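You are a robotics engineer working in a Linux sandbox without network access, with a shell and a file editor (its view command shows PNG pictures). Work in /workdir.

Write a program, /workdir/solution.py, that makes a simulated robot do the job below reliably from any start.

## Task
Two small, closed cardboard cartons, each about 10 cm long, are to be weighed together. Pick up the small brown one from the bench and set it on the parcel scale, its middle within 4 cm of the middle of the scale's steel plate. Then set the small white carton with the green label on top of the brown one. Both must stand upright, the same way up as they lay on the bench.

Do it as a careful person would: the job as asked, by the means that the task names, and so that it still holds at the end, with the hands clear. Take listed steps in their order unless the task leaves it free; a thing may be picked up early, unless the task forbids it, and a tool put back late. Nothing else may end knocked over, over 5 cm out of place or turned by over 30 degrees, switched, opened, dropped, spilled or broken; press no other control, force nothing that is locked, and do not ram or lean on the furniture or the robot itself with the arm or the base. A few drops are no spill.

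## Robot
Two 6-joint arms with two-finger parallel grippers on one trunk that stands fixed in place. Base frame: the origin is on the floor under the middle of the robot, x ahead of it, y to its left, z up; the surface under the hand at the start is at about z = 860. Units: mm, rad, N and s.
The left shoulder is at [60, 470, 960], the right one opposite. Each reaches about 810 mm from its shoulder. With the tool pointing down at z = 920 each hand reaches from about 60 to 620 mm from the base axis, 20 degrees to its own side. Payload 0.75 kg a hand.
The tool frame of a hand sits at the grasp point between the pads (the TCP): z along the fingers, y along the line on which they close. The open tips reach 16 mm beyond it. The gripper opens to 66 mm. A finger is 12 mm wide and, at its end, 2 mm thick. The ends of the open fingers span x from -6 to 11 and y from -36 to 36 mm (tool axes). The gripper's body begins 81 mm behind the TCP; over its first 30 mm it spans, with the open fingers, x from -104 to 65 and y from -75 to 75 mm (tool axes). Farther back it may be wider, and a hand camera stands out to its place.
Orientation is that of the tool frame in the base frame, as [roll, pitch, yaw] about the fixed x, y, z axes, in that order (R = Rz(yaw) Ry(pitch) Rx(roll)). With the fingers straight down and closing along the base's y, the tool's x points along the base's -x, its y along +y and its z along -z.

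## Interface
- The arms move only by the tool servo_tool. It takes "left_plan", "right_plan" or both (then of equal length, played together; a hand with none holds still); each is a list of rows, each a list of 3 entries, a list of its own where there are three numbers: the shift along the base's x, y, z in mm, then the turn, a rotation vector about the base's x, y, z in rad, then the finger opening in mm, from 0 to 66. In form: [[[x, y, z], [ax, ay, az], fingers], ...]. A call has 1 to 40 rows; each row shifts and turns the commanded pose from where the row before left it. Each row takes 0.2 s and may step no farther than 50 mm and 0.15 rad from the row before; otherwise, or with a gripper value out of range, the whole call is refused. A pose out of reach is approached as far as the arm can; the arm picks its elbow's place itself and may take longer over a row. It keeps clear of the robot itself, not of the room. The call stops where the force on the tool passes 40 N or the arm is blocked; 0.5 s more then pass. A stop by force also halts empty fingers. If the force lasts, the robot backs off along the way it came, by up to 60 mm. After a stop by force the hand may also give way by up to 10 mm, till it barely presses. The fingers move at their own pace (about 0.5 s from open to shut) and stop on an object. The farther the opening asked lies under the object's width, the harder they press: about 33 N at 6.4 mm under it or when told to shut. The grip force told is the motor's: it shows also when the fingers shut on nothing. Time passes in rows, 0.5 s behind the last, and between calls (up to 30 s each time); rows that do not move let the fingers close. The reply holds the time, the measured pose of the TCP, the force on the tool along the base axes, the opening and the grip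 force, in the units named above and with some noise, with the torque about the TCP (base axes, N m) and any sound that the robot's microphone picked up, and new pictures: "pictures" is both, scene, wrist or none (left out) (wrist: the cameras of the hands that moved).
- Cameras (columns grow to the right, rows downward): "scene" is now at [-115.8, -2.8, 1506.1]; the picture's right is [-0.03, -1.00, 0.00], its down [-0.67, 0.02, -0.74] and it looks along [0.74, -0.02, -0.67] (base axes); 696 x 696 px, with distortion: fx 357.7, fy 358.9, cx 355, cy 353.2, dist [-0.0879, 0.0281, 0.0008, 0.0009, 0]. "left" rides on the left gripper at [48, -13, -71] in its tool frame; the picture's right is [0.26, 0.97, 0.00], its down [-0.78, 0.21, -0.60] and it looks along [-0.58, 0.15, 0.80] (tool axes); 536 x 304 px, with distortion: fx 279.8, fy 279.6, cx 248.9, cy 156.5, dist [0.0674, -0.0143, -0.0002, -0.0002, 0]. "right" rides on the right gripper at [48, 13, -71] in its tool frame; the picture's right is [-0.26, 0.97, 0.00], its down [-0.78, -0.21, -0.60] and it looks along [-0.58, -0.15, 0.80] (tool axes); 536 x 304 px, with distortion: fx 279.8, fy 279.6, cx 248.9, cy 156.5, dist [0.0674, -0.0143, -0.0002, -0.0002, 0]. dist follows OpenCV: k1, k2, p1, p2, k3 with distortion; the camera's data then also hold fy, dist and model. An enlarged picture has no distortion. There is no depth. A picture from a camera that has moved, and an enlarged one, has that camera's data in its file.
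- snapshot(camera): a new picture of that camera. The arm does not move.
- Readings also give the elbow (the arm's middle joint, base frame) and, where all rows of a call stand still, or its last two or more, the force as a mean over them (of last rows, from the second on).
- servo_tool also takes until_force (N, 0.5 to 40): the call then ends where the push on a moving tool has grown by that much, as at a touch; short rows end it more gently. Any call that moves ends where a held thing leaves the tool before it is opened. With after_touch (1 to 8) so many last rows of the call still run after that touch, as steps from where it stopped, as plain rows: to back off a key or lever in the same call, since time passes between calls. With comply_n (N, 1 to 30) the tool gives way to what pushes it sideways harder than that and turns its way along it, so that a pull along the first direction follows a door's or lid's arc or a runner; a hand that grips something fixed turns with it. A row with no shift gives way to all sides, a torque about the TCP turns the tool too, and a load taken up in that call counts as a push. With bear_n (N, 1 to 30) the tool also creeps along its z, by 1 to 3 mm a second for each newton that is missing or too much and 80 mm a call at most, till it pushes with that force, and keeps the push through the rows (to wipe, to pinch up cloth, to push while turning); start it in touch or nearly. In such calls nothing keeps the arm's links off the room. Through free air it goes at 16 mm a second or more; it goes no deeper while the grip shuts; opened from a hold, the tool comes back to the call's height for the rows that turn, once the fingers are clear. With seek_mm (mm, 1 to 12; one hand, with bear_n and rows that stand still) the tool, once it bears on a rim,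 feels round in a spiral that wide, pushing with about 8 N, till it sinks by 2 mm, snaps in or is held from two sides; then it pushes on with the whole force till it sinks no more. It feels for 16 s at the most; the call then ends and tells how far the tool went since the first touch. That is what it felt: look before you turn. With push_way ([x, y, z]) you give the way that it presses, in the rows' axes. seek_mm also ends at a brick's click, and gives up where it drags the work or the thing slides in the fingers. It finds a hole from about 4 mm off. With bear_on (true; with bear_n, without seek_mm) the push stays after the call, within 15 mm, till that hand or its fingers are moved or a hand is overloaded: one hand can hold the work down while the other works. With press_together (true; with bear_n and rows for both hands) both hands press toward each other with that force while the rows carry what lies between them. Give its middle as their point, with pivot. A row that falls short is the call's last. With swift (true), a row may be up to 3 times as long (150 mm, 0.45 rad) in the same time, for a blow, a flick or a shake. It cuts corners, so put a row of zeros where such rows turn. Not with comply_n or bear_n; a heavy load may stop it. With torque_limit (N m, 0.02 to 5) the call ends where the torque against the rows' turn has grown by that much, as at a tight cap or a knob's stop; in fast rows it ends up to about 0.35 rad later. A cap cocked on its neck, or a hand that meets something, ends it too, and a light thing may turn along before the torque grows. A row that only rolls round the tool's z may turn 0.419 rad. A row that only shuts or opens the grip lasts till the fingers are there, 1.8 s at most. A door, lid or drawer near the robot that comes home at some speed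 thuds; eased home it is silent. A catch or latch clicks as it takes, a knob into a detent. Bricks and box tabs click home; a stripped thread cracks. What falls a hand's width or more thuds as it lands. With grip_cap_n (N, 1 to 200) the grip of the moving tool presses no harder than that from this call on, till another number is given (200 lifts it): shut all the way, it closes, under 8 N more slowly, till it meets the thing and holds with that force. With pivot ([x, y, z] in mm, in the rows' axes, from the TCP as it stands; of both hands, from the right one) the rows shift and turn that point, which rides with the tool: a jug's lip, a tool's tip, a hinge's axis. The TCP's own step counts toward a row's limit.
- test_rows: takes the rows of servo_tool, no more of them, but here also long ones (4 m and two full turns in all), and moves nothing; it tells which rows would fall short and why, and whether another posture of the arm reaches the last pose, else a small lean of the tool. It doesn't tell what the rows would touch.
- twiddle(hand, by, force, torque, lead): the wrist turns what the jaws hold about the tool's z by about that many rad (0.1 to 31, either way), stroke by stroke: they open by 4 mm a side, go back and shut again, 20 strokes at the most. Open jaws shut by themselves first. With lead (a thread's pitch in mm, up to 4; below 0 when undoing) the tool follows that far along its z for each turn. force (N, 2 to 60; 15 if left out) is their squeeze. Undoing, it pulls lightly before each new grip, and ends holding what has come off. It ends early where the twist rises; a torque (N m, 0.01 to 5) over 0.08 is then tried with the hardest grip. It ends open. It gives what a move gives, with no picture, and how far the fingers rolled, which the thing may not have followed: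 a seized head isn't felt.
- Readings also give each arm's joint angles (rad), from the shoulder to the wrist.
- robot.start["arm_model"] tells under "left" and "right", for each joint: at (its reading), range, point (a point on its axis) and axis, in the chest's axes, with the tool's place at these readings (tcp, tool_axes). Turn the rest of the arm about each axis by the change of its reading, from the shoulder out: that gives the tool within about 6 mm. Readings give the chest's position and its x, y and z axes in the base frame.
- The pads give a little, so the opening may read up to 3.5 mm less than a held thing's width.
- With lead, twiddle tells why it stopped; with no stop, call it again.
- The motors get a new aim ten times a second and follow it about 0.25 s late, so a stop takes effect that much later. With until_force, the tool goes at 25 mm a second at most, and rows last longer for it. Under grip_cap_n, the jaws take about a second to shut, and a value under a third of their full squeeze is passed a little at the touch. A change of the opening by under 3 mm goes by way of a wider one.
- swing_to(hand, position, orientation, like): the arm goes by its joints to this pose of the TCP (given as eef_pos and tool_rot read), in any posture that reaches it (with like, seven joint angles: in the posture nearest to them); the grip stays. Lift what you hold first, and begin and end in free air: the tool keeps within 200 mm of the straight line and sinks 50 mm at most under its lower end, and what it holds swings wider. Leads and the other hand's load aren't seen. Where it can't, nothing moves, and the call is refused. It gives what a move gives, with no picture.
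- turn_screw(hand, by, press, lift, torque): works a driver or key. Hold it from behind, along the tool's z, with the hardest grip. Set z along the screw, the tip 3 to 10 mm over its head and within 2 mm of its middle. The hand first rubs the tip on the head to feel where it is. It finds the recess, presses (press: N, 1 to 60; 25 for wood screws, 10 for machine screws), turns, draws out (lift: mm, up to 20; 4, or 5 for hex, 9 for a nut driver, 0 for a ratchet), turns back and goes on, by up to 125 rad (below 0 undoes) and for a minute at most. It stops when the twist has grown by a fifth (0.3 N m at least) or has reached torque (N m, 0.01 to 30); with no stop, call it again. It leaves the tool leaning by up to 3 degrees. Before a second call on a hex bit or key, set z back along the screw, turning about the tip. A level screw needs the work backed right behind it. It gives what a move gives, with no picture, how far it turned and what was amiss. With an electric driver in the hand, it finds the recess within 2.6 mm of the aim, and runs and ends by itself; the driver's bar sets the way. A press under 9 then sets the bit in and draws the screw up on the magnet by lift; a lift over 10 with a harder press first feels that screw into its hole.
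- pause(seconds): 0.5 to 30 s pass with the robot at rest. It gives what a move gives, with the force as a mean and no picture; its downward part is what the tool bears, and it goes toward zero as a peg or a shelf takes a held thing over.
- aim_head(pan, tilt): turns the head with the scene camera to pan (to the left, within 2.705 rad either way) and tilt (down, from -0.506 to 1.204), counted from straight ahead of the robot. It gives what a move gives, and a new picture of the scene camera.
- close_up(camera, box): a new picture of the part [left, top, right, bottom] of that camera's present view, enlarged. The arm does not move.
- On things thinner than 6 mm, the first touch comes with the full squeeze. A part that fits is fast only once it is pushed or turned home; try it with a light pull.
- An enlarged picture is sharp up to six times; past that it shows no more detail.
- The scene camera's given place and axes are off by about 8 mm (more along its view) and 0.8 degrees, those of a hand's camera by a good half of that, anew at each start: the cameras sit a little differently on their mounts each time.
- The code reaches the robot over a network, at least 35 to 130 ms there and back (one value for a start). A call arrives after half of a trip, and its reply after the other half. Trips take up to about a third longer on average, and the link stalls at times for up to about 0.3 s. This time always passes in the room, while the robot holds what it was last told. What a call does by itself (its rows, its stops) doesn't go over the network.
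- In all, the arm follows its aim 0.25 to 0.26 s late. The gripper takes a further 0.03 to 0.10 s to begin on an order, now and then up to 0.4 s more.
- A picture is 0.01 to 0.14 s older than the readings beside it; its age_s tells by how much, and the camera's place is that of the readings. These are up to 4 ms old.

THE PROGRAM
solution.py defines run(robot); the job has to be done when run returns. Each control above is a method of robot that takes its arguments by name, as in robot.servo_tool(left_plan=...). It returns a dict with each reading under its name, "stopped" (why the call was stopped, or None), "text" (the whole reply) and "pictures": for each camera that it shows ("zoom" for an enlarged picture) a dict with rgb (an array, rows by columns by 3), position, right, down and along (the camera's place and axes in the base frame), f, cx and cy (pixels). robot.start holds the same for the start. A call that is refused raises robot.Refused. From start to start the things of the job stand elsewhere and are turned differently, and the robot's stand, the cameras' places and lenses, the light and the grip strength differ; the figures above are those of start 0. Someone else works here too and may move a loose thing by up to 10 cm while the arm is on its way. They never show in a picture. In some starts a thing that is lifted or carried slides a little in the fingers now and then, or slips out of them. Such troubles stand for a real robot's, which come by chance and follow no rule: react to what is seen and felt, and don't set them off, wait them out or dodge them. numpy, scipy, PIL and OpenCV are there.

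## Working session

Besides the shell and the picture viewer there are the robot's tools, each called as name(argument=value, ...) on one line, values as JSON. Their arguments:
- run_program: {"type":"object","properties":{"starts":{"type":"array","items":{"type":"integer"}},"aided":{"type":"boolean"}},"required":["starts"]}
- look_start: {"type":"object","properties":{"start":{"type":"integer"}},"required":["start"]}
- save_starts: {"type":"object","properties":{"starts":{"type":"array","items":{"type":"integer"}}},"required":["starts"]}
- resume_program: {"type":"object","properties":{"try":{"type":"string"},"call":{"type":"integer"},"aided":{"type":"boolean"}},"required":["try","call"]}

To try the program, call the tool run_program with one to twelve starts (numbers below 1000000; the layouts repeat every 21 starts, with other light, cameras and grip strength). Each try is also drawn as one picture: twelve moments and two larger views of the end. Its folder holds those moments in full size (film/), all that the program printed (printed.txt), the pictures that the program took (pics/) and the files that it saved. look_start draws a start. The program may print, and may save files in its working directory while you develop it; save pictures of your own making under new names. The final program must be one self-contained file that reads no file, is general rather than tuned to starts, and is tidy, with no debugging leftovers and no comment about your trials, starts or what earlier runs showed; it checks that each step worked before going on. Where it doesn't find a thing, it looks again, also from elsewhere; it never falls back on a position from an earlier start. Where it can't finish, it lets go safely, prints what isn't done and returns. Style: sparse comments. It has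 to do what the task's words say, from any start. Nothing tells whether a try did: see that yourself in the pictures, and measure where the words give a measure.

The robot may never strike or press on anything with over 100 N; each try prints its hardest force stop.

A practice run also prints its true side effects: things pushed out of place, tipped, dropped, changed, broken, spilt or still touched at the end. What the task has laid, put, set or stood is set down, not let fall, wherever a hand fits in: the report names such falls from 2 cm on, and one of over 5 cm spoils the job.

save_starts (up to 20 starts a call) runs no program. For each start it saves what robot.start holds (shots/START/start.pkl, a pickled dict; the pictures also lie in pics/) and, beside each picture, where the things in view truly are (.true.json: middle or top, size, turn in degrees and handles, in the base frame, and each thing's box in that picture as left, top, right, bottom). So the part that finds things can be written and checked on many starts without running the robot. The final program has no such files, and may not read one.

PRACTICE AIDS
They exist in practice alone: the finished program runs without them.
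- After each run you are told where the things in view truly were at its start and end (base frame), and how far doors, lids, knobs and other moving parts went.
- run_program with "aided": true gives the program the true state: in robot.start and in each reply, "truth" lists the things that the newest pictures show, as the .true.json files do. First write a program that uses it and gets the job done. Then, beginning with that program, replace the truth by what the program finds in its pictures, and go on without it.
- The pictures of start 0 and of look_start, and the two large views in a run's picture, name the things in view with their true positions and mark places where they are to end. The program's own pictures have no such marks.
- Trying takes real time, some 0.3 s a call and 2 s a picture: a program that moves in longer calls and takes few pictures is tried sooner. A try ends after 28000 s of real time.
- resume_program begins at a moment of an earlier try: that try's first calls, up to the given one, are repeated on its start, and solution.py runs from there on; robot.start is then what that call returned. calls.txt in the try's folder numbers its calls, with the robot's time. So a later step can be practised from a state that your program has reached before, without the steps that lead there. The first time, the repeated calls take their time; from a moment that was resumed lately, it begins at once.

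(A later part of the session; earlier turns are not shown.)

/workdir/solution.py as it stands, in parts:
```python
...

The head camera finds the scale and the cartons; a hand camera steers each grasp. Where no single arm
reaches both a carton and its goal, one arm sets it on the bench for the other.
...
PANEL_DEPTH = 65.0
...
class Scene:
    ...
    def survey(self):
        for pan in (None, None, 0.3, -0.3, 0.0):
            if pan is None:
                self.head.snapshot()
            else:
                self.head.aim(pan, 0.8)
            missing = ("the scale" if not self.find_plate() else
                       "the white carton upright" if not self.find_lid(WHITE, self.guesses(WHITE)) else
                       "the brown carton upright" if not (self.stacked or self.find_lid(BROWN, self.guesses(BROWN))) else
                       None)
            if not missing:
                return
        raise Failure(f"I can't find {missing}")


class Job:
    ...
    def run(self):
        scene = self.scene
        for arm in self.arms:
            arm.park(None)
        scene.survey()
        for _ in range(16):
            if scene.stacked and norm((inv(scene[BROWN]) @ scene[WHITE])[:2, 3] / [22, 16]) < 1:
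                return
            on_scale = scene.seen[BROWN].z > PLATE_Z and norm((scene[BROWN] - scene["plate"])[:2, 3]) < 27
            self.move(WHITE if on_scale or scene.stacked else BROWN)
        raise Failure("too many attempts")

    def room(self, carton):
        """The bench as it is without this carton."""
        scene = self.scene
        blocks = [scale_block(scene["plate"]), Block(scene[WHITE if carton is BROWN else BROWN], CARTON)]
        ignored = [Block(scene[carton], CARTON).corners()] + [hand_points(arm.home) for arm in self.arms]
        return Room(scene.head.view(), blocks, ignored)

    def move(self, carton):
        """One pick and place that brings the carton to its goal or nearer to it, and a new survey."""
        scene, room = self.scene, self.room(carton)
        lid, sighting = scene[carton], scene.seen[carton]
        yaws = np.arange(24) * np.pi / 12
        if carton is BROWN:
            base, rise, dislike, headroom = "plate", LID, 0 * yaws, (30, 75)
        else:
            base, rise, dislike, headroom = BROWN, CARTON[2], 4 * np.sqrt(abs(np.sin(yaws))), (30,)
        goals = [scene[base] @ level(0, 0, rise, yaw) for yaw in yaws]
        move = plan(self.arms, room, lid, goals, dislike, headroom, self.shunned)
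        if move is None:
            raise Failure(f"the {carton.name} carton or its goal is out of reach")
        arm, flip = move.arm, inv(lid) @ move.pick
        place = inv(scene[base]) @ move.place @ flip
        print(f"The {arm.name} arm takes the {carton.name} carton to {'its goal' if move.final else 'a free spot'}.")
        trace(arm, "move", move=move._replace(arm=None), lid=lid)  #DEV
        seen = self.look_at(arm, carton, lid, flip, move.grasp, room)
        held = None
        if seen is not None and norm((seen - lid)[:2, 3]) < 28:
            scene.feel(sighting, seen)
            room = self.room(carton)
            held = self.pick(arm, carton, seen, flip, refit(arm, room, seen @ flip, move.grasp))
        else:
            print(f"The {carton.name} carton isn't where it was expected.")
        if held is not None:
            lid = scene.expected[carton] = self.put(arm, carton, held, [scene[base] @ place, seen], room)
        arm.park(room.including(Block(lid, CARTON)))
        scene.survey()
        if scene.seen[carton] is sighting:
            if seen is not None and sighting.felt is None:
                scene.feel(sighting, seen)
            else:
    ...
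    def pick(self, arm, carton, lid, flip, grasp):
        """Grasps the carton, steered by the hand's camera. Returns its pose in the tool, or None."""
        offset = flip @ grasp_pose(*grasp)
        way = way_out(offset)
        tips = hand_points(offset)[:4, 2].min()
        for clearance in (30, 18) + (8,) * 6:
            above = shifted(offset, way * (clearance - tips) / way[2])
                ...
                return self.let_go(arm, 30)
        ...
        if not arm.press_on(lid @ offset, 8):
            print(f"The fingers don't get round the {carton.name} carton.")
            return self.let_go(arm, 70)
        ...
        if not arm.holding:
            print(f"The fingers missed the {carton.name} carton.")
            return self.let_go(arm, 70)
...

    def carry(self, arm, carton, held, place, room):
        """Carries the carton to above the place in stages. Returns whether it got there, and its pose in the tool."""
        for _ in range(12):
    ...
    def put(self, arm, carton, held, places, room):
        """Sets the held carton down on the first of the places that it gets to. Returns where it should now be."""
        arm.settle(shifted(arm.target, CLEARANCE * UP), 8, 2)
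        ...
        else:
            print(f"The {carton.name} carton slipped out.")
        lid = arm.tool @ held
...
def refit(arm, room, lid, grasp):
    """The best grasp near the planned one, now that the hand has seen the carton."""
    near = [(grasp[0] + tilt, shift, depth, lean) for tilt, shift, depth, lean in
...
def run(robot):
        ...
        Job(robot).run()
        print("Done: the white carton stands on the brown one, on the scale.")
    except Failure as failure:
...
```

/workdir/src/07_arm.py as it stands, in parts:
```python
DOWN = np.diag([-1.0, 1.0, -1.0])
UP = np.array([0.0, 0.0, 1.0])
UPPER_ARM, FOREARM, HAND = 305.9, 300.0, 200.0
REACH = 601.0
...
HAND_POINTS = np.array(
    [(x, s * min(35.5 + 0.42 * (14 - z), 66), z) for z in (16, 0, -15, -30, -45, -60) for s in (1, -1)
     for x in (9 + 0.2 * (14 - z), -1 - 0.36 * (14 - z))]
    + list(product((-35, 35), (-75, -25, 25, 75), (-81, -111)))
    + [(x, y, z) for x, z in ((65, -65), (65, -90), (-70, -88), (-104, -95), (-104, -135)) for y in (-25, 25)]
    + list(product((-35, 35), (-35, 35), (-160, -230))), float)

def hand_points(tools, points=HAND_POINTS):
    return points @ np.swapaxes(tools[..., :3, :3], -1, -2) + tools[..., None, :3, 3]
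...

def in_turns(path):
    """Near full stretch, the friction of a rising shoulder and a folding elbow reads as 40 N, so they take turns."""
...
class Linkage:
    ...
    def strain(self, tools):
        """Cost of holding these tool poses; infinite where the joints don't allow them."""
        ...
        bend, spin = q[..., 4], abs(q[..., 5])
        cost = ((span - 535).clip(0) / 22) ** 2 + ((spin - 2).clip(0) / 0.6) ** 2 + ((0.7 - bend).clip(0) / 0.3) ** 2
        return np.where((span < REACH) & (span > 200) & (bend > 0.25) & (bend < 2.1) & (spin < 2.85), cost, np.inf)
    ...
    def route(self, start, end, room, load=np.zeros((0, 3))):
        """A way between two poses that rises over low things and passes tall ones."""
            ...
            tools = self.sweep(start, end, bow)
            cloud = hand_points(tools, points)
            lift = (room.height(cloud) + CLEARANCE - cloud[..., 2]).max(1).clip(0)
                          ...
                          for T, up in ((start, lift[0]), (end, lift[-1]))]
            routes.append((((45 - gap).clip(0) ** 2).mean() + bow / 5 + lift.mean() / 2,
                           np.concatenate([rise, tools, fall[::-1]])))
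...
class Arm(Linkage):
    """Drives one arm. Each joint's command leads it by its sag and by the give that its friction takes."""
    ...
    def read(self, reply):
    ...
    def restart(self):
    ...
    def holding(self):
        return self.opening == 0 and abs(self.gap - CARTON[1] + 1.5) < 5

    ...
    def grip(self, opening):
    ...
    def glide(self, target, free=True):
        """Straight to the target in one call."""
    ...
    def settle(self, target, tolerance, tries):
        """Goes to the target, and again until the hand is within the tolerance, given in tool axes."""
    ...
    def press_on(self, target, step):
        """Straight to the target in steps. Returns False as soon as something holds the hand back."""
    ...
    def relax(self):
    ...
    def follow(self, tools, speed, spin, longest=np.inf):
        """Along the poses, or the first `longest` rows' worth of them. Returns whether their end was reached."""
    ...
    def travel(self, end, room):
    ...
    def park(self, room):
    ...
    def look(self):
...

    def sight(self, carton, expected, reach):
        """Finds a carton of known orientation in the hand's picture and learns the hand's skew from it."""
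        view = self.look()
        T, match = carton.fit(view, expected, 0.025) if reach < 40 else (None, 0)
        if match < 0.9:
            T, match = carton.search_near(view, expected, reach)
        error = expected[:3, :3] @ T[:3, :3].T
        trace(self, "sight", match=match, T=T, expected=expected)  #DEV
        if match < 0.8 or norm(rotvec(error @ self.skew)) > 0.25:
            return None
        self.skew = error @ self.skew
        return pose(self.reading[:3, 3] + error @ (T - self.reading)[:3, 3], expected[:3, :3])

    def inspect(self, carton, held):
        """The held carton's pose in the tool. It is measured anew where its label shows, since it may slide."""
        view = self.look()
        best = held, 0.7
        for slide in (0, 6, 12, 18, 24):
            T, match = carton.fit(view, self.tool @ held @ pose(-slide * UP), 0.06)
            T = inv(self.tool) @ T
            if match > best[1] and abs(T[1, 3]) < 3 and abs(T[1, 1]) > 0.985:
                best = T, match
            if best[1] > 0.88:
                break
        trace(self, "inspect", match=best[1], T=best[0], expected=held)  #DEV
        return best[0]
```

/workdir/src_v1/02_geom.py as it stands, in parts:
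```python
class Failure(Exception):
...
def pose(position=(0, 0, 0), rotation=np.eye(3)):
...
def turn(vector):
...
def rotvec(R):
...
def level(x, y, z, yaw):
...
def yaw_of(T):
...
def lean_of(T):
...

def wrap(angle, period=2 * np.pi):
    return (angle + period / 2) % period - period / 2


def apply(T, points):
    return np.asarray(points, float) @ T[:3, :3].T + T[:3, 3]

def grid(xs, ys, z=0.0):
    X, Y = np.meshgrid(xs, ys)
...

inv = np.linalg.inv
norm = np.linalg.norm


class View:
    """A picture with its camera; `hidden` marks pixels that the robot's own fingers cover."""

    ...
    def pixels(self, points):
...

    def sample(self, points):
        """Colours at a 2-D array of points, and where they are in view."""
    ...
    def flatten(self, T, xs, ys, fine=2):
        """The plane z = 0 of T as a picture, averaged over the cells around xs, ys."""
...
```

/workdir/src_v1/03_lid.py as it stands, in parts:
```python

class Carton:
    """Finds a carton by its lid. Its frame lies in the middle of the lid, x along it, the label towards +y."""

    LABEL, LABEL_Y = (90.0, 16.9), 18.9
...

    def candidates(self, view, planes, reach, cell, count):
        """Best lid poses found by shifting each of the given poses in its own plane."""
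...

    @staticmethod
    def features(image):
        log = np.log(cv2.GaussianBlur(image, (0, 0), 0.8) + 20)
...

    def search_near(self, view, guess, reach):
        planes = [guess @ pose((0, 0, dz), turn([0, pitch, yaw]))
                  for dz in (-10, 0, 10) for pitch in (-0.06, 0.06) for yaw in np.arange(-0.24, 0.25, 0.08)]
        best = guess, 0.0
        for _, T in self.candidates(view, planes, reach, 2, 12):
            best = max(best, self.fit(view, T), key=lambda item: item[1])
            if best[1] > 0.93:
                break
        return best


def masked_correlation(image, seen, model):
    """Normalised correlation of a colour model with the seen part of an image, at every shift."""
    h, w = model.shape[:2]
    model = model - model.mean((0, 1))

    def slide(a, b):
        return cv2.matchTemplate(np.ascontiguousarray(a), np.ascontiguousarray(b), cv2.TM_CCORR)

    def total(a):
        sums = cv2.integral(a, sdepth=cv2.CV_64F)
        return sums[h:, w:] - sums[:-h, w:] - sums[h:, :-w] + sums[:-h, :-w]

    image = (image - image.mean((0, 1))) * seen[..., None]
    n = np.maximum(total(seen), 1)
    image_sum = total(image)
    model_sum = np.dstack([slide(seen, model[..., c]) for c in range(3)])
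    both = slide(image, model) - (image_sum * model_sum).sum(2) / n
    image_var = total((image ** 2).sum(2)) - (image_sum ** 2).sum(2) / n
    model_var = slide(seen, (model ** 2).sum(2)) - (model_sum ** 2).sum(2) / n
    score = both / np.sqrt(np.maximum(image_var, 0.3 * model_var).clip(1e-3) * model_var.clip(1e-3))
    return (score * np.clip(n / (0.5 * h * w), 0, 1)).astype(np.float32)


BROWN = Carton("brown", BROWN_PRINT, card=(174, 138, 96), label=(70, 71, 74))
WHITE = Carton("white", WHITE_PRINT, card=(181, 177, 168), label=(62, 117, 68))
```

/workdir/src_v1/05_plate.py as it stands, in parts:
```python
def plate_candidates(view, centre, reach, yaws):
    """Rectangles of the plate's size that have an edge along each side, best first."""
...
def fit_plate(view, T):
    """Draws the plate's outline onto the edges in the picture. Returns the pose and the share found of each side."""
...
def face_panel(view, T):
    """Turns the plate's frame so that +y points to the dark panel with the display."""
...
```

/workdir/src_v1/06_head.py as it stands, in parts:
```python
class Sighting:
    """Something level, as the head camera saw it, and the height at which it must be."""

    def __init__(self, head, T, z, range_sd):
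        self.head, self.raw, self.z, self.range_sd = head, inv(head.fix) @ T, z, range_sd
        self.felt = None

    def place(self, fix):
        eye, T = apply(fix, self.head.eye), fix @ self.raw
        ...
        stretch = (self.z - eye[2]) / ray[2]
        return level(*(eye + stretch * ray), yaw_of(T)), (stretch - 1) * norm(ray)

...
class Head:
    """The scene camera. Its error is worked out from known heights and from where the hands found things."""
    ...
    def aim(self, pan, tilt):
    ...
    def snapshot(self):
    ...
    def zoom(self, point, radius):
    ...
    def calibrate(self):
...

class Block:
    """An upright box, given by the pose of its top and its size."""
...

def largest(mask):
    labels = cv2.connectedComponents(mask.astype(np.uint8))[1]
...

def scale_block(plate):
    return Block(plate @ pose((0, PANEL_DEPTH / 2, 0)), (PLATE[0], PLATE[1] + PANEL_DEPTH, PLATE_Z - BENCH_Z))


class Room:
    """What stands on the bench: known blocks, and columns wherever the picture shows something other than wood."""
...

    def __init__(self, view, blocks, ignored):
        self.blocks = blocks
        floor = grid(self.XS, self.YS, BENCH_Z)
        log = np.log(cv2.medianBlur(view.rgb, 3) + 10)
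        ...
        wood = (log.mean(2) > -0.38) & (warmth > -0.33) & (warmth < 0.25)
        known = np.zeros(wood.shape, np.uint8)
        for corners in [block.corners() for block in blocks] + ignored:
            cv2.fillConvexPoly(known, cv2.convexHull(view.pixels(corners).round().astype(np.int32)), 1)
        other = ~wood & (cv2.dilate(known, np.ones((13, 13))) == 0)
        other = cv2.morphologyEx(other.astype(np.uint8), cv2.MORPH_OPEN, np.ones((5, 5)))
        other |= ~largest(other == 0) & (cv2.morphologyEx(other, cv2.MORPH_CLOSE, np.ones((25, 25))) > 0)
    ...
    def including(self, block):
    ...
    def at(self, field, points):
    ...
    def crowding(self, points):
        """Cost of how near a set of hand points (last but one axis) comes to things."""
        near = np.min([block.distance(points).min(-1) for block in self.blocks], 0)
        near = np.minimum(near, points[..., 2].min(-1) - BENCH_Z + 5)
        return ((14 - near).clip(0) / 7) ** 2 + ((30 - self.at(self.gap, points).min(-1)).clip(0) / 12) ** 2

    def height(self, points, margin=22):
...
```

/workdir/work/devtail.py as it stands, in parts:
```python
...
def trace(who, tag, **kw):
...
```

```bash
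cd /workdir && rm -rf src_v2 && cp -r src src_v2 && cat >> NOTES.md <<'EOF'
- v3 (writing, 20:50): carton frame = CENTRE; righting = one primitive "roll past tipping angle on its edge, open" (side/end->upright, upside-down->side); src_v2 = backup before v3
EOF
cat > src/00_head.py <<'EOF'
"""Stacks the brown and the white carton on the parcel scale.

The head camera finds the scale and the cartons; a hand camera steers each grasp. Where no single arm
reaches both a carton and its goal, one arm sets it on the bench for the other. The bench is surveyed after
every move, so a carton that was moved, slipped out or fell over is found and taken up again.
Units are mm and rad; poses are 4x4 matrices.
"""
from collections import namedtuple
from copy import copy
from itertools import islice, product

import cv2
import numpy as np
from scipy.ndimage import distance_transform_edt
from scipy.optimize import least_squares
from scipy.spatial.transform import Rotation

CARTON = np.array([100.0, 60.0, 45.0])
BENCH_Z = 860.0
PLATE = np.array([290.0, 270.0])
PLATE_Z = BENCH_Z + 56
PLATE_RIM = 10.0
PANEL = np.array([290.0, 65.0, 45.0])
SIDE = {"left": 1, "right": -1}
OPEN = 66.0
FINGERTIP = 16.0
CLEARANCE = 32.0

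EOF
head -3 src/01_print.py | cut -c1-100; tail -4 src/01_print.py | cut -c1-100
python - <<'EOF'
import re
s=open('/workdir/src/02_geom.py').read()
s=s.replace('''def grid(xs, ys, z=0.0):''','''def placed(poses, points):
    """The points as each of many poses carries them."""
    return points @ np.swapaxes(poses[..., :3, :3], -1, -2) + poses[..., None, :3, 3]


def shifted(T, shift):
    T = T.copy()
    T[..., :3, 3] += shift
    return T


def unit(vector):
    return vector / norm(vector)


def grid(xs, ys, z=0.0):''')
s=s.replace('''inv = np.linalg.inv
norm = np.linalg.norm
''','''inv = np.linalg.inv
norm = np.linalg.norm
UP = np.array([0.0, 0.0, 1.0])
HALF_TURN = level(0, 0, 0, np.pi)
YAWS = np.arange(24) * np.pi / 12
''')
s=s.replace('''def wrap(angle, period=2 * np.pi):
    return (angle + period / 2) % period - period / 2


''','')
open('/workdir/src/02_geom.py','w').write(s)
EOF
cat > src/02b_box.py <<'EOF'


class Block:
    """A box, given by the pose of its top and its size."""

    def __init__(self, top, size):
        self.half = np.asarray(size) / 2
        self.T = top @ pose((0, 0, -self.half[2]))
        self.corners = apply(self.T, self.half * np.array(list(product((-1, 1), repeat=3))))
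        self.top = self.corners[:, 2].max()

    def distance(self, points, axes=3):
        q = (abs(apply(inv(self.T), points)) - self.half)[..., :axes]
        return norm(q.clip(0), axis=-1) + q.max(-1).clip(None, 0)


# A carton's pose is that of its middle: x along it, z through the lid, the lid's label towards +y.
# A face's frame has x along its longer side and z outwards; the lid comes first.
FACES = np.array([pose(sign * z * CARTON / 2, np.array([x, np.cross(sign * z, x), sign * z]).T)
                  for x, z in np.eye(3)[[[0, 2], [0, 1], [1, 0]]] for sign in (1, -1)])
ASKEW = 0.17


def top_face(T):
    return FACES[((T @ FACES)[:, 2, 2] + 0.25 * np.eye(6)[0]).argmax()]


def size_from(face):
    return CARTON @ abs(face[:3, :3])


def carton_block(T):
    return Block(T @ top_face(T), size_from(top_face(T)))


def half_height(T):
    return abs(T[2, :3]) @ CARTON / 2


def lid_up(T):
    return top_face(T)[2, 2] == 1


def askew(T):
    return lean_of(T @ top_face(T)) > ASKEW


def upright(T):
    return lean_of(T) < ASKEW


def levelled(T):
    face = top_face(T)
    return pose(T[:3, 3], turn([0, 0, yaw_of(T @ face)]) @ face[:3, :3].T)


def box_edges(count):
    """Points on the twelve edges of a carton, the direction of their edge, and the normals of its two faces."""
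    axes = np.eye(3)
    rows = [((s * axes[k] + a * axes[k - 1] + b * axes[k - 2]) * CARTON / 2, axes[k], a * axes[k - 1], b * axes[k - 2])
            for k in range(3) for a, b in product((-1, 1), (-1, 1)) for s in np.linspace(-0.75, 0.75, count)]
    return np.array(rows).transpose(1, 0, 2)


class Outline:
    """Finds a carton near a point by its edges, however it lies. This can't tell opposite faces apart."""

    COARSE, FINE = box_edges(3), box_edges(10)

    def __init__(self, view, point):
        self.view = view
        self.scale = view.f[0] / norm(point - view.T[:3, 3])
        self.log = np.log(view.rgb + 25)

    def project(self, poses, edges):
        """The edges' points in the picture, one millimetre across them, and whether they can be seen."""
        points, runs, *normals = edges
        uv = self.view.pixels(placed(poses, points))
        run = self.view.pixels(placed(poses, points + runs)) - uv
        ray = (inv(poses) @ self.view.T)[..., None, :3, 3] - points
        facing = np.maximum(*[(ray * normal).sum(-1) for normal in normals]) > 0.05 * norm(ray, axis=-1)
        seen = cv2.remap(1 - self.view.hidden, uv.astype(np.float32), None, cv2.INTER_NEAREST) > 0
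        return uv, run[..., ::-1] * [-1, 1] * self.scale / (norm(run, axis=-1, keepdims=True) + 1e-9), facing & seen

    @staticmethod
    def step(image, uv, across):
        a, b = [cv2.remap(image, (uv + d).astype(np.float32), None, cv2.INTER_LINEAR, borderMode=cv2.BORDER_REPLICATE)
                for d in (across, -across)]
        return norm(a - b, axis=-1)

    def scores(self, poses, width):
        image, scores = cv2.GaussianBlur(self.log, (0, 0), 0.6 * width * self.scale), []
        for first in range(0, len(poses), 8000):
            uv, across, seen = self.project(poses[first:first + 8000], self.COARSE)
            scores.append((np.tanh(self.step(image, uv, width * across) / 0.12) * seen).sum(1) / (seen.sum(1) + 2))
        return np.concatenate(scores)

    def fit(self, T, lean_sd):
        """Draws the edges onto those in the picture. Returns the pose and the share of them that was found."""
        image, off = cv2.GaussianBlur(self.log, (0, 0), 0.4 * self.scale), np.zeros(6)
        prior = 1 / np.array([20, 20, 20, lean_sd, lean_sd, 0.3]) ** 2

        def moved(e):
            return pose(T[:3, 3] + e[:3], turn(e[3:]) @ T[:3, :3])

        for span in (8, 6, 4, 3, 2.5, 2.5):
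            uv, across, seen = self.project(np.array([moved(off + d) for d in np.eye(7, 6, -1) * 1e-3]), self.FINE)
            J = ((uv[1:] - uv[0]) * across[0]).sum(-1).T / self.scale ** 2 / 1e-3
            s = np.arange(-span, span + 0.1, 0.25)
            step = self.step(image, uv[0, :, None] + s[:, None] * across[0, :, None], across[0, :, None])
            share = (step - 0.6 * step.max(1, keepdims=True)).clip(0) * (abs(s - s[step.argmax(1), None]) < 2) + 1e-9
            miss, found = share @ s / share.sum(1), seen[0] & (step.max(1) > 0.06)
            weight = found / (1 + (2 * miss / span) ** 2) ** 2 / 4
            off += np.linalg.solve(J.T @ (J * weight[:, None]) + np.diag(prior), J.T @ (weight * miss) - prior * off)
        return moved(off), (found & (abs(miss) < 1.7)).sum() / max(seen[0].sum(), 30)

    def search(self, poses, reach, lean_sd):
        """The best fit that starts from one of the poses, shifted along the bench."""
        shifts = grid(*[np.arange(-reach, reach + 1, 5)] * 2).reshape(-1, 3)
        poses = np.concatenate([shifted(np.tile(T, (len(shifts), 1, 1)), shifts) for T in poses])
        best = poses[np.argsort(-self.scores(poses, 3))[:25]]
        return max((self.fit(T, lean_sd) for T in best), key=lambda item: item[1])
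EOF
python - <<'EOF'
s=open('/workdir/src/03_lid.py').read()
s=s.replace('''class Carton:
    """Finds a carton by its lid. Its frame lies in the middle of the lid, x along it, the label towards +y."""
''','''# The lid, and where a lid would lie that bore the label of the carton's flank.
LID = pose((0, 0, 23.5))
FLANK = pose((0, -30.5, -18.4), turn([np.pi / 2, 0, 0]))


class Carton:
    """Finds a carton by its label. `candidates`, `fit` and `search_near` deal in the poses of lids."""
''')
a=s.index('    def candidates('); b=s.index('    @staticmethod\n    def features')
s=s[:a]+'''    def candidates(self, view, planes, reach, cell, squash=np.eye(3)):
        """Lid poses found by shifting each of the given poses in its own plane, best first."""
        model = self.features(cv2.resize(self.lid, None, fx=1 / cell, fy=1 / cell, interpolation=cv2.INTER_AREA))
        h, w = model.shape[:2]
        n = int(reach / cell)
        xs, ys = [(np.arange(size + 2 * n) - n - (size - 1) / 2) * cell for size in (w, h)]
        found = []
        for T in planes:
            sheet = pose(T[:3, 3], squash @ T[:3, :3])
            image, seen = view.flatten(sheet, xs, ys)
            score = masked_correlation(self.features(image), seen, model)
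            if reach > 100:
                # A long straight edge scores all along its length, a lid only in one place.
                beside = np.pad(score, ((0, 0), (w, w))).clip(0)
                score -= np.maximum(beside[:, :-2 * w], beside[:, 2 * w:]) / 2
            for _ in range(4 if reach > 100 else 2):
                i, j = np.unravel_index(score.argmax(), score.shape)
                found.append((float(score[i, j]), pose(apply(sheet, ((j - n) * cell, (i - n) * cell, 0)), T[:3, :3])))
                cv2.circle(score, (int(j), int(i)), int(25 / cell), -1, -1)
        return [T for score, T in sorted(found, key=lambda item: -item[0]) if score > 0.3]

'''+s[b:]
a=s.index('    def search_near('); b=s.index('def masked_correlation')
s=s[:a]+'''    def search_near(self, view, guess, reach):
        planes = [guess @ pose((0, 0, dz), turn([0, pitch, yaw]))
                  for dz in (-10, 0, 10) for pitch in (-0.06, 0.06) for yaw in np.arange(-0.24, 0.25, 0.08)]
        best = guess, 0.0
        for T in self.candidates(view, planes, reach, 2)[:12]:
            best = max(best, self.fit(view, T), key=lambda item: item[1])
            if best[1] > 0.93:
                break
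        return best

    def level_lids(self, view, centre):
        planes = [level(*centre, yaw) for yaw in np.arange(36) * np.pi / 18]
        return islice(distinct(self.candidates(view, planes, 330, 3)), 6)

    def tilted_lids(self, view, centre):
        sight = unit(centre - view.T[:3, 3])
        tilts = [turn([lean * np.cos(way), lean * np.sin(way), 0]) for lean in (0.35, 0.7, 1.1, np.pi / 2)
                 for way in np.linspace(0, 2 * np.pi, int(17 * np.sin(lean)) + 1, endpoint=False)]
        planes = [pose(centre, R @ turn(yaw * UP)) for R in tilts if R[:, 2] @ sight < -0.35 for yaw in YAWS]
        return islice(distinct(self.candidates(view, planes, 200, 3, np.eye(3) - np.outer(sight, UP) / sight[2])), 8)

    def behind(self, view, lid):
        """The carton's pose, given a label. That may be the flank's, and from afar it may slant either way."""
        label = lid @ pose((0, self.LABEL_Y, 0))
        sight = unit(label[:3, 3] - view.T[:3, 3])
        mirrored = pose(label[:3, 3], (np.eye(3) - 2 * np.outer(sight, sight)) @ label[:3, :3] * [1, 1, -1])
        options = [T @ pose((0, -self.LABEL_Y, 0)) @ inv(face) for T in (label, mirrored) for face in (LID, FLANK)]
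        outline = Outline(view, label[:3, 3])
        fits = [outline.fit(T, 0.08) for T in options]
        best = np.argmax([share + 0.08 * upright(T) for T, (_, share) in zip(options, fits)])
        trace(None, "behind", shares=[share for _, share in fits], best=best)  #DEV
        return options[0] if best == 0 and upright(options[0]) else fits[best][0]

    def facing(self, view, T, expected):
        """Of the four ways round that fit the outline T, the one that shows its labels where the picture has them."""
        def evidence(U):
            total = -0.01 * norm(rotvec(U @ inv(expected)))
            for lid in (U @ LID, U @ FLANK):
                frontal = unit(view.T[:3, 3] - lid[:3, 3]) @ lid[:3, 2]
                total += max(frontal - 0.1, 0) * (self.fit(view, lid, 0.03)[1] - 0.5)
            return total
        return max((T @ pose(rotation=turn(np.pi * axis)) for axis in np.eye(4, 3)), key=evidence)

    def locate(self, view, expected, reach):
        """The carton near an expected pose, by the label on top or, if there is none, by its edges; or None."""
        for face in (LID, FLANK):
            if face[:3, 2] @ top_face(expected)[:3, 2] > 0.9:
                lid, match = self.fit(view, expected @ face, 0.025) if reach < 40 else (None, 0)
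                if match < 0.9:
                    lid, match = self.search_near(view, expected @ face, reach)
                trace(None, "sight", match=match, T=lid @ inv(face), expected=expected, view=view)  #DEV
                return lid @ inv(face) if match > 0.8 else None
        poses = [pose(expected[:3, 3] + dz * UP, turn(yaw * UP) @ expected[:3, :3])
                 for dz in (-8, 0, 8) for yaw in (-0.1, 0, 0.1)]
        T, share = Outline(view, expected[:3, 3]).search(poses, reach if reach > 40 else 10, 0.04)
        trace(None, "sight", match=share, T=T, expected=expected, view=view)  #DEV
        return T if share > 0.55 else None


def distinct(poses):
    kept = []
    for T in poses:
        if all(abs(T - U)[:3].dot([40, 0, 0, 1]).max() > 25 for U in kept):
            kept.append(T)
            yield T


'''+s[b:]
open('/workdir/src/03_lid.py','w').write(s)

s=open('/workdir/src/06_head.py').read()
a=s.index('class Block:'); b=s.index('def largest(')
s=s[:a]+s[b:]
s=s.replace('''"""Something level, as the head camera saw it, and the height at which it must be."""''','''"""Something as the head camera saw it, and the height at which it must be."""''')
s=s.replace('''        self.felt = None

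    def place''','''        self.flat = not askew(T)
        self.felt = None

    def place''')
s=s.replace('''        return level(*(eye + stretch * ray), yaw_of(T)), (stretch - 1) * norm(ray)''','''        return shifted(levelled(T) if self.flat else T, (stretch - 1) * ray), (stretch - 1) * norm(ray)''')
s=s.replace('''def scale_block(plate):
    return Block(plate @ pose((0, PANEL_DEPTH / 2, 0)), (PLATE[0], PLATE[1] + PANEL_DEPTH, PLATE_Z - BENCH_Z))
''','''def scale_blocks(plate):
    height = PLATE_Z - BENCH_Z
    return [Block(plate, (*PLATE, height)), Block(plate @ pose((0, (PLATE[1] + PANEL[1]) / 2, PANEL[2] - height)), PANEL)]
''')
s=s.replace('''    def __init__(self, view, blocks, ignored):
        self.blocks = blocks
''','''    def __init__(self, view, blocks, ignored, margin=0):
        self.blocks, self.margin = blocks, margin
''')
s=s.replace('block.corners() for','block.corners for')
s=s.replace('''        near = np.min([block.distance(points).min(-1) for block in self.blocks], 0)
        near = np.minimum(near, points[..., 2].min(-1) - BENCH_Z + 5)
        return ((14 - near).clip(0) / 7) ** 2 + ((30 - self.at(self.gap, points).min(-1)).clip(0) / 12) ** 2
''','''        near = np.min([block.distance(points).min(-1) for block in self.blocks], 0) - self.margin
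        above = points[..., 2].min(-1) - BENCH_Z
        return (over(14, np.minimum(near, above + 5), 7) + over(4, np.minimum(near, above), 1.2)
                + over(30, self.at(self.gap, points).min(-1), 12))
''')
open('/workdir/src/06_head.py','w').write(s)

s=open('/workdir/src/02_geom.py').read()
s=s.replace('''def grid(xs, ys, z=0.0):''','''def over(value, limit, scale):
    """A cost that grows as the value passes the limit."""
    return (np.maximum(value - limit, 0) / scale) ** 2


def grid(xs, ys, z=0.0):''')
open('/workdir/src/02_geom.py','w').write(s)

s=open('/workdir/src/07_arm.py').read()
s=s.replace('UP = np.array([0.0, 0.0, 1.0])\n','')
a=s.index('def hand_points'); b=s.index('def in_turns')
s=s[:a]+s[b:]
s=s.replace('hand_points(tools, points)','placed(tools, points)')
s=s.replace("for z in (16, 0, -15, -30, -45, -60) for s in (1, -1)","for z in (*range(16, -45, -5), -60) for s in (1, -1)")
s=s.replace("cost = ((span - 535).clip(0) / 22) ** 2 + ((spin - 2).clip(0) / 0.6) ** 2 + ((0.7 - bend).clip(0) / 0.3) ** 2","cost = over(span, 535, 22) + over(spin, 2, 0.6) + over(0.7, bend, 0.3)")
s=s.replace("routes.append((((45 - gap).clip(0) ** 2).mean() + bow","routes.append((over(45, gap, 1).mean() + bow")
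s=s.replace("return self.opening == 0 and abs(self.gap - CARTON[1] + 1.5) < 5","return self.opening == 0 and CARTON[2] - 7 < self.gap < CARTON[1] + 3.5")
a=s.index('    def sight(')
s=s[:a]+'''    def sight(self, carton, expected, reach):
        """Finds a carton of known orientation in the hand's picture and learns the hand's skew from it."""
        T = carton.locate(self.look(), expected, reach)
        if T is None:
            return None
        error = expected[:3, :3] @ T[:3, :3].T
        if norm(rotvec(error @ self.skew)) > 0.25:
            return None
        self.skew = error @ self.skew
        return pose(self.reading[:3, 3] + error @ (T - self.reading)[:3, 3], expected[:3, :3])

    def inspect(self, carton, held):
        """The held carton's pose in the tool. It is measured anew where its lid shows, since it may slide."""
        if held[2, 2] > -0.3:
            return held
        view = self.look()
        best = held, 0.7
        for slide in (0, 6, 12, 18, 24):
            lid, match = carton.fit(view, self.tool @ held @ shifted(LID, -slide * UP), 0.06)
            T = inv(self.tool) @ lid
            if match > best[1] and abs(T[1, 3]) < 3 and abs(T[1, 1]) > 0.985:
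                best = T @ inv(LID), match
            if best[1] > 0.88:
                break
        trace(self, "inspect", match=best[1], T=best[0], expected=held)  #DEV
        return best[0]

    def set_down(self, held):
        """Lowers the held carton until something bears it."""
        T = self.target @ held
        self.press_on(shifted(self.target, (BENCH_Z - 35 + half_height(T) - T[2, 3]) * UP), 4)
        self.relax()

    def let_go(self, distance):
        """Opens the hand and draws it back."""
        if self.opening != OPEN:
            self.grip(OPEN)
        start = self.target
        for out in np.r_[5:40:9, distance]:
            self.glide(shifted(start, min(out, distance) * way_out(start)))


def way_out(tool):
    """Between straight up and back along the fingers, without moving towards either of them."""
    return unit(UP - tool[:3, 2] - tool[2, 1] * tool[:3, 1])
'''
open('/workdir/src/07_arm.py','w').write(s)
EOF
cat > src/08_plan.py <<'EOF'


Grasp = namedtuple("Grasp", "tilt shift depth lean")
Move = namedtuple("Move", "cost purpose arm face grasp place")
DEEP, FIRM, SHALLOW = 18, 11, -3
LEANS = (0, -0.1, 0.1, -0.2, 0.2)
RELAY_COST = 2.5


def grasp_pose(tilt, shift, depth, lean):
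    """The tool in the frame of a face, fingers closing across it, tilted towards its +x and leaning to a side."""
    middle = (depth + FINGERTIP) / 2
    return pose((shift, 0, -middle), turn([lean, 0, 0])) @ pose((0, 0, middle - depth), turn([0, -tilt, 0]) @ DOWN)


def grasp_cost(tilt, shift, depth, lean):
    steep = (tilt / (0.6 if tilt > 0 else 0.45)) ** 2
    return steep + steep ** 2 / 2 + (shift / 15) ** 2 + (DEEP - depth) / 4 + over(FIRM, depth, 8) + (lean / 0.05) ** 2


def costs(arm, room, faces, grasps, headroom=(30,)):
    """Cost of each grasp (last axis) on each face pose, including the room needed to come from above."""
    tools = np.asarray(faces)[..., None, :, :] @ grasps
    cost = arm.strain(tools)
    for up in headroom:
        span = arm.span(shifted(tools, up * UP))
        cost += np.where(span < REACH + 12, over(span, 560, 22), np.inf)
    fit = np.isfinite(cost)
    cloud = placed(tools[fit], HAND_POINTS)
    cost[fit] += room.crowding(cloud) + over(30, room.at(room.gap, cloud + 50 * UP).min(-1), 15)
    return cost


def refit(move, room, T):
    """The best grasp near the planned one, now that the hand has seen the carton."""
    old, longest = move.grasp, size_from(move.face)[0] / 2 - 18
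    depths = np.clip(old.depth + np.array([-7, -3, 0, 3]), FIRM if old.depth >= FIRM else SHALLOW, DEEP)
    near = [Grasp(*g) for g in product(old.tilt + np.radians(np.arange(-6, 9, 2)), np.arange(-longest, longest + 1, 4),
                                       np.unique(depths), LEANS)]
    cost = costs(move.arm, room, T @ move.face, np.array([grasp_pose(*g) for g in near]), ())
    cost += [grasp_cost(*g) + norm(np.subtract(g, old) / [0.04, 6, 3, np.inf]) ** 2 for g in near]
    return near[cost.argmin()] if np.isfinite(cost.min()) else old


class Planner:
    """Proposes next moves for a carton. Fingers may lean to get at it; once shut, they hold it square."""

    GRASPS = [Grasp(*g) for g in product(np.radians(np.arange(-35, 58, 5)), range(-30, 31, 10),
                                         (DEEP, FIRM, 4, SHALLOW), LEANS)]
    POSES = np.array([grasp_pose(*g) for g in GRASPS])
    COSTS = np.array([grasp_cost(*g) for g in GRASPS])
    SQUARE = POSES[::len(LEANS)]
    _, SHIFTS, DEPTHS, _ = np.array(GRASPS[::len(LEANS)]).T

    def __init__(self, arms, room, T, shunned):
        self.arms, self.room, self.T = arms, room, T
        self.faces = top_face(T) @ np.array([np.eye(4), HALF_TURN])
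        self.size = size_from(self.faces[0])
        self.pick = {}
        for arm in arms:
            cost = costs(arm, room, T @ self.faces, self.POSES) + self.COSTS
            for tool in shunned[arm]:
                unlike = ((T @ self.faces)[:, None] @ self.POSES - tool)[..., :3, :]
                cost += 3 * np.exp(-norm(unlike * [4, 4, 4, 0.05], axis=(2, 3)) ** 2)
            self.pick[arm] = cost.reshape(2, -1, len(LEANS))
            self.pick[arm][:, abs(self.SHIFTS) > self.size[0] / 2 - 18] = np.inf
        self.spots, self.spot_costs = self.free_spots()

    def free_spots(self):
        """Poses on the bench, by place and yaw, with room for a carton."""
        room = self.room
        spots = np.array([[level(*spot, yaw) for yaw in YAWS]
                          for spot in grid(np.arange(230, 620, 30), np.arange(-270, 330, 30), BENCH_Z).reshape(-1, 3)])
        foot = placed(spots, grid((-50, 0, 50), (-30, 30)).reshape(-1, 3))
        space = np.min([block.distance(foot, 2) for block in room.blocks] + [room.at(room.free, foot) - 10], 0).min(-1)
        cost = np.where(space > 18, over(55, space, 20), np.inf) + norm((spots - self.T)[..., :3, 3], axis=-1) / 400
        usable = np.isfinite(cost).any(1)
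        return spots[usable], cost[usable]

    def best(self, purpose, arm, flip, grasps, places, place_costs):
        """The cheapest pair of one of these grasps and one of these poses of the grasped face."""
        total = place_costs + self.pick[arm][flip, grasps].min(-1)
        *where, g = np.unravel_index(total.argmin(), total.shape)
        grasp = self.GRASPS[grasps[g] * len(LEANS) + self.pick[arm][flip, grasps[g]].argmin()]
        return Move(total.min(), purpose, arm, self.faces[flip], grasp, places[tuple(where)] @ inv(self.faces[flip]))

    def to_spot(self, purpose, arm, flip, attitude, extra):
        grasps = np.argsort(self.pick[arm][flip].min(-1))[:6]
        places = self.spots @ attitude
        cost = costs(arm, self.room, places, self.SQUARE[grasps]) + (self.spot_costs + extra)[..., None]
        return self.best(purpose, arm, flip, grasps, places, cost)

    def deliveries(self, goals, dislike, headroom, goal_ready):
        """Straight to one of the lid's goal poses, or to a spot from where one of the arms gets it there."""
        firm = np.flatnonzero(self.DEPTHS >= FIRM)
        plain = (self.DEPTHS[firm] == DEEP) & (self.SHIFTS[firm] == 0)
        finish = {arm: costs(arm, self.room, goals, self.SQUARE[firm], headroom) + dislike[:, None] for arm in self.arms}
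        if goal_ready:
            for arm, flip in product(self.arms, (0, 1)):
                yield self.best("to its goal", arm, flip, firm, goals, finish[arm])
        if len(self.spots) == 0:
            return
        attitude, takes = pose(CARTON[2] * UP), []
        for arm in self.arms:
            onward = np.where(plain, finish[arm].min(0) + self.COSTS[firm * len(LEANS)], np.inf)
            usable = np.argsort(onward)[:8]
            take = (costs(arm, self.room, self.spots @ attitude, self.SQUARE[firm[usable]]) + onward[usable]).min(-1)
            takes += [take, np.roll(take, len(YAWS) // 2, 1)]
        onward = np.min(takes, 0) + norm((self.spots - goals[0])[..., :3, 3], axis=-1) / 400 + RELAY_COST
        for arm, flip in product(self.arms, (0, 1)):
            yield self.to_spot("to a free spot", arm, flip, attitude, onward)

    def rolls(self):
        """Sets the carton on an edge, past its tipping point, so that it settles nearer to upright."""
        _, width, height = self.size
        for arm, flip, side, beyond in product(self.arms, (0, 1), (1, -1), (0.17, 0.3, 0.5)):
            rising = side * self.faces[flip][:3, 1]
            if rising[2] < -0.5 or len(self.spots) == 0:
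                continue
            R = turn([side * (np.arctan2(width, height) + beyond), 0, 0])
            attitude = pose(abs(R[2]) @ self.size / 2 * UP, R) @ pose(height / 2 * UP)
            yield self.to_spot("to roll it over", arm, flip, attitude, rising[1] + over(0.5, beyond, 0.17))
EOF
cat > src/09_main.py <<'EOF'


OTHER = {BROWN: WHITE, WHITE: BROWN}


class Scene:
    """Where the plate and the cartons were last seen, and where they are expected."""

    def __init__(self, robot):
        self.head = Head(robot)
        self.seen, self.expected = {}, {}

    def __getitem__(self, thing):
        return self.seen[thing].T

    def note(self, thing, T, z, range_sd):
        old, new = self.seen.get(thing), Sighting(self.head, T, z, range_sd)
        if old not in self.head.sightings or abs(old.T - new.T)[:3].dot([50, 50, 0, 1]).max() > 6:
            self.head.sightings.append(new)
            self.seen[thing] = new
            self.head.calibrate()
        self.expected[thing] = self[thing]

    def feel(self, sighting, T):
        sighting.felt = T[:2, 3]
        self.head.calibrate()

    def beside_scale(self, T):
        return min(block.distance(T[:3, 3], 2) for block in scale_blocks(self["plate"]))

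    def covered(self, carton):
        if carton not in self.seen or OTHER[carton] not in self.seen:
            return False
        offset = (self[OTHER[carton]] - self[carton])[:3, 3]
        return offset[2] > 15 and norm(offset[:2]) < 75

    def find_plate(self):
        head, best = self.head, (None, np.zeros(4))
        if "plate" in self.expected:
            view = head.zoom(self.expected["plate"][:3, 3], 270)
            best = fit_plate(view, self.expected["plate"])
        if best[1].mean() < 0.7:
            guesses = [T for _, T in plate_candidates(head.view(), (480, -80), 330, np.arange(30) * np.pi / 30)[:4]]
            view = head.zoom(guesses[0][:3, 3], 270)
            best = max((fit_plate(view, T) for T in guesses), key=lambda item: item[1].mean())
        trace(self, "plate", T=best[0], found=best[1])  #DEV
        if best[1].mean() < 0.55:
            return False
        self.note("plate", face_panel(view, best[0]), PLATE_Z, 4)
        return True

    def resting_places(self, carton, T):
        """Poses on the line of sight to T at which the carton could rest, the nearest to T first."""
        slack, half = (50, half_height(T)) if askew(T) else (5, half_height(levelled(T)))
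        floors = [(BENCH_Z, lambda place: self.beside_scale(place) > -slack),
                  (PLATE_Z, lambda place: self.beside_scale(place) < slack)]
        if OTHER[carton] in self.seen:
            other = carton_block(self[OTHER[carton]])
            floors.append((other.top, lambda place: other.distance(place[:3, 3], 2) < 15))
        places = [(*Sighting(self.head, T, z + half, 1).place(self.head.fix), bears) for z, bears in floors]
        return [place for place, _, bears in sorted(places, key=lambda item: abs(item[1])) if bears(place)]

    def accept(self, carton, T):
        places = self.resting_places(carton, T)
        trace(self, "found", name=carton.name, T=T, place=places[0] if places else None)  #DEV
        if places:
            self.note(carton, T, places[0][2, 3], 10 if upright(T) else 30)
        return bool(places)

    def find_label(self, carton, lids, reach):
        for guess in lids:
            view = self.head.zoom(guess[:3, 3], 70 + reach)
            lid, match = carton.search_near(view, guess, reach)
            trace(self, "lid", name=carton.name, T=lid, match=match)  #DEV
            if match > 0.8 and self.accept(carton, carton.behind(view, lid)):
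                return True
        return False

    def find_level(self, carton):
        for y in (180, -180):
            centre = np.array([470, y, PLATE_Z + 10])
            for lid in carton.level_lids(self.head.zoom(centre, 330), centre):
                if self.find_label(carton, [T @ LID for T in self.resting_places(carton, lid @ inv(LID))], 20):
                    return True
        return False

    def find_tumbled(self, carton):
        expected = self.expected[carton]
        view = self.head.zoom(expected[:3, 3], 210)
        if self.find_label(carton, carton.tilted_lids(view, expected[:3, 3]), 20):
            return True
        floors = [BENCH_Z] * int(self.beside_scale(expected) > -130) + [PLATE_Z] * int(self.beside_scale(expected) < 40)
        poses = [level(*expected[:2, 3], z + size_from(face)[2], yaw) @ inv(face)
                 for z in floors for face in FACES[::2] for yaw in np.arange(20) * np.pi / 20]
        outline = Outline(view, expected[:3, 3])
        if OTHER[carton] in self.seen:
            view.hide(carton_block(self[OTHER[carton]]).corners)
        T, share = outline.search(poses, 140, 0.08)
        trace(self, "outline", name=carton.name, T=T, match=share)  #DEV
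        return share > 0.65 and self.accept(carton, carton.facing(self.head.zoom(T[:3, 3], 80), T, expected))

    def find(self, carton, maybe_covered):
        known = carton in self.expected
        return (known and self.find_label(carton, [self.expected[carton] @ LID], 50)
                or maybe_covered and self.covered(carton)
                or self.find_level(carton)
                or known and self.find_tumbled(carton))


class Job:
    def __init__(self, robot):
        self.arms = [Arm(robot, name) for name in SIDE]
        self.scene = Scene(robot)
        self.shunned = {arm: [] for arm in self.arms}
        self.margin = 0
        self.left_to_do = "the brown carton isn't on the scale, nor the white one on top of it"

    def run(self):
        for arm in self.arms:
            arm.park(None)
        carton = BROWN
        for _ in range(24):
            self.survey(carton)
            carton, goal_ready = self.next_step()
            if carton is None:
                return
            self.move(carton, goal_ready)
        raise Failure("too many attempts")

    def next_step(self):
        """The carton to be moved next, if any, and whether its goal is ready for it."""
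        scene = self.scene
        plate, brown, white = scene["plate"], scene[BROWN], scene[WHITE]
        if upright(brown) and brown[2, 3] > PLATE_Z and norm((brown - plate)[:2, 3]) < 27 and not scene.covered(WHITE):
            self.left_to_do = "the white carton doesn't stand on the brown one"
            stacked = upright(white) and scene.covered(BROWN) and norm((inv(brown) @ white)[:2, 3] / [22, 16]) < 1
            return None if stacked else WHITE, True
        self.left_to_do = "the brown carton isn't on the scale, nor the white one on top of it"
        in_the_way = scene.covered(BROWN) or scene.beside_scale(white) < -20 and not scene.covered(WHITE)
        return (WHITE, False) if in_the_way else (BROWN, not scene.beside_scale(white) < -20)

    def survey(self, last_moved):
        """Finds the plate and both cartons; what doesn't show is sought with the head turned, then with the hands."""
        scene = self.scene
        for pan in (None, 0.3, -0.3, 0.0):
            if pan is None:
                scene.head.snapshot()
            else:
                scene.head.aim(pan, 0.8)
            if not scene.find_plate():
                missing = "the scale"
                continue
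            for carton in (last_moved, OTHER[last_moved]):
                if not (scene.find(carton, carton is not last_moved) or pan == 0 and self.seek_by_hand(carton)):
                    missing = f"the {carton.name} carton"
                    break
            else:
                return
        raise Failure(f"I can't find {missing}")

    def seek_by_hand(self, carton):
        scene, room = self.scene, self.room(carton)
        for arm in self.arms:
            for y in (280, 40):
                lookout = pose((340, y * SIDE[arm.name], 1110), DOWN)
                if not arm.travel(lookout, room):
                    break
                view = arm.look()
                for guess in carton.level_lids(view, np.r_[lookout[:2, 3] + [200, 0], PLATE_Z]):
                    lid, match = carton.search_near(view, guess, 30)
                    if match > 0.8:
                        T = carton.behind(view, lid)
                        scene.seen[carton] = Sighting(scene.head, T, T[2, 3], np.inf)
                        arm.park(room)
                        return True
            arm.park(room)
        return False

    def room(self, carton):
        """The bench as it is without this carton."""
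        scene = self.scene
        blocks = {thing: carton_block(scene[thing]) for thing in OTHER if thing in scene.seen}
        ignored = [placed(arm.home, HAND_POINTS) for arm in self.arms] + [block.corners for block in blocks.values()]
        blocks.pop(carton, None)
        return Room(scene.head.view(), scale_blocks(scene["plate"]) + list(blocks.values()), ignored, self.margin)

    def plan(self, carton, goal_ready, room):
        """The next move, and the thing that its place is counted from."""
        scene = self.scene
        planner = Planner(self.arms, room, scene[carton], self.shunned)
        base = BROWN if carton is WHITE and goal_ready else "plate"
        if not lid_up(scene[carton]):
            moves = planner.rolls()
        elif base is BROWN:
            goals = np.array([scene[base] @ level(0, 0, 1.5 * CARTON[2], yaw) for yaw in YAWS])
            moves = planner.deliveries(goals, 4 * np.sqrt(abs(np.sin(YAWS))), (30,), goal_ready)
        else:
            goals = np.array([scene[base] @ level(0, 0, CARTON[2], yaw) for yaw in YAWS])
            moves = planner.deliveries(goals, 0 * YAWS, (30, 75), goal_ready)
        move = min(moves, key=lambda move: move.cost, default=None)
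        if move is None or not np.isfinite(move.cost):
            raise Failure(f"the {carton.name} carton or its goal is out of reach")
        return move, base

    def move(self, carton, goal_ready):
        """One pick and place that brings the carton to its goal or nearer to it."""
        scene, room = self.scene, self.room(carton)
        move, base = self.plan(carton, goal_ready, room)
        arm, sighting, T = move.arm, scene.seen[carton], scene[carton]
        place = inv(scene[base]) @ move.place
        print(f"The {arm.name} arm takes the {carton.name} carton {move.purpose}.")
        trace(arm, "move", move=move._replace(arm=None), lid=T)  #DEV
        seen, held = self.look_at(move, carton, T, room), None
        if seen is not None and self.believe(sighting, seen):
            room = self.room(carton)
            held = self.pick(move._replace(grasp=refit(move, room, seen)), carton, seen)
        else:
            print(f"The {carton.name} carton isn't where it was expected.")
        if held is None:
            self.shunned[arm].append(T @ move.face @ grasp_pose(*move.grasp))
        else:
            self.margin = 0
            T = scene.expected[carton] = self.put(arm, carton, held, [scene[base] @ place, seen], room)
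        arm.park(room.including(carton_block(T)))

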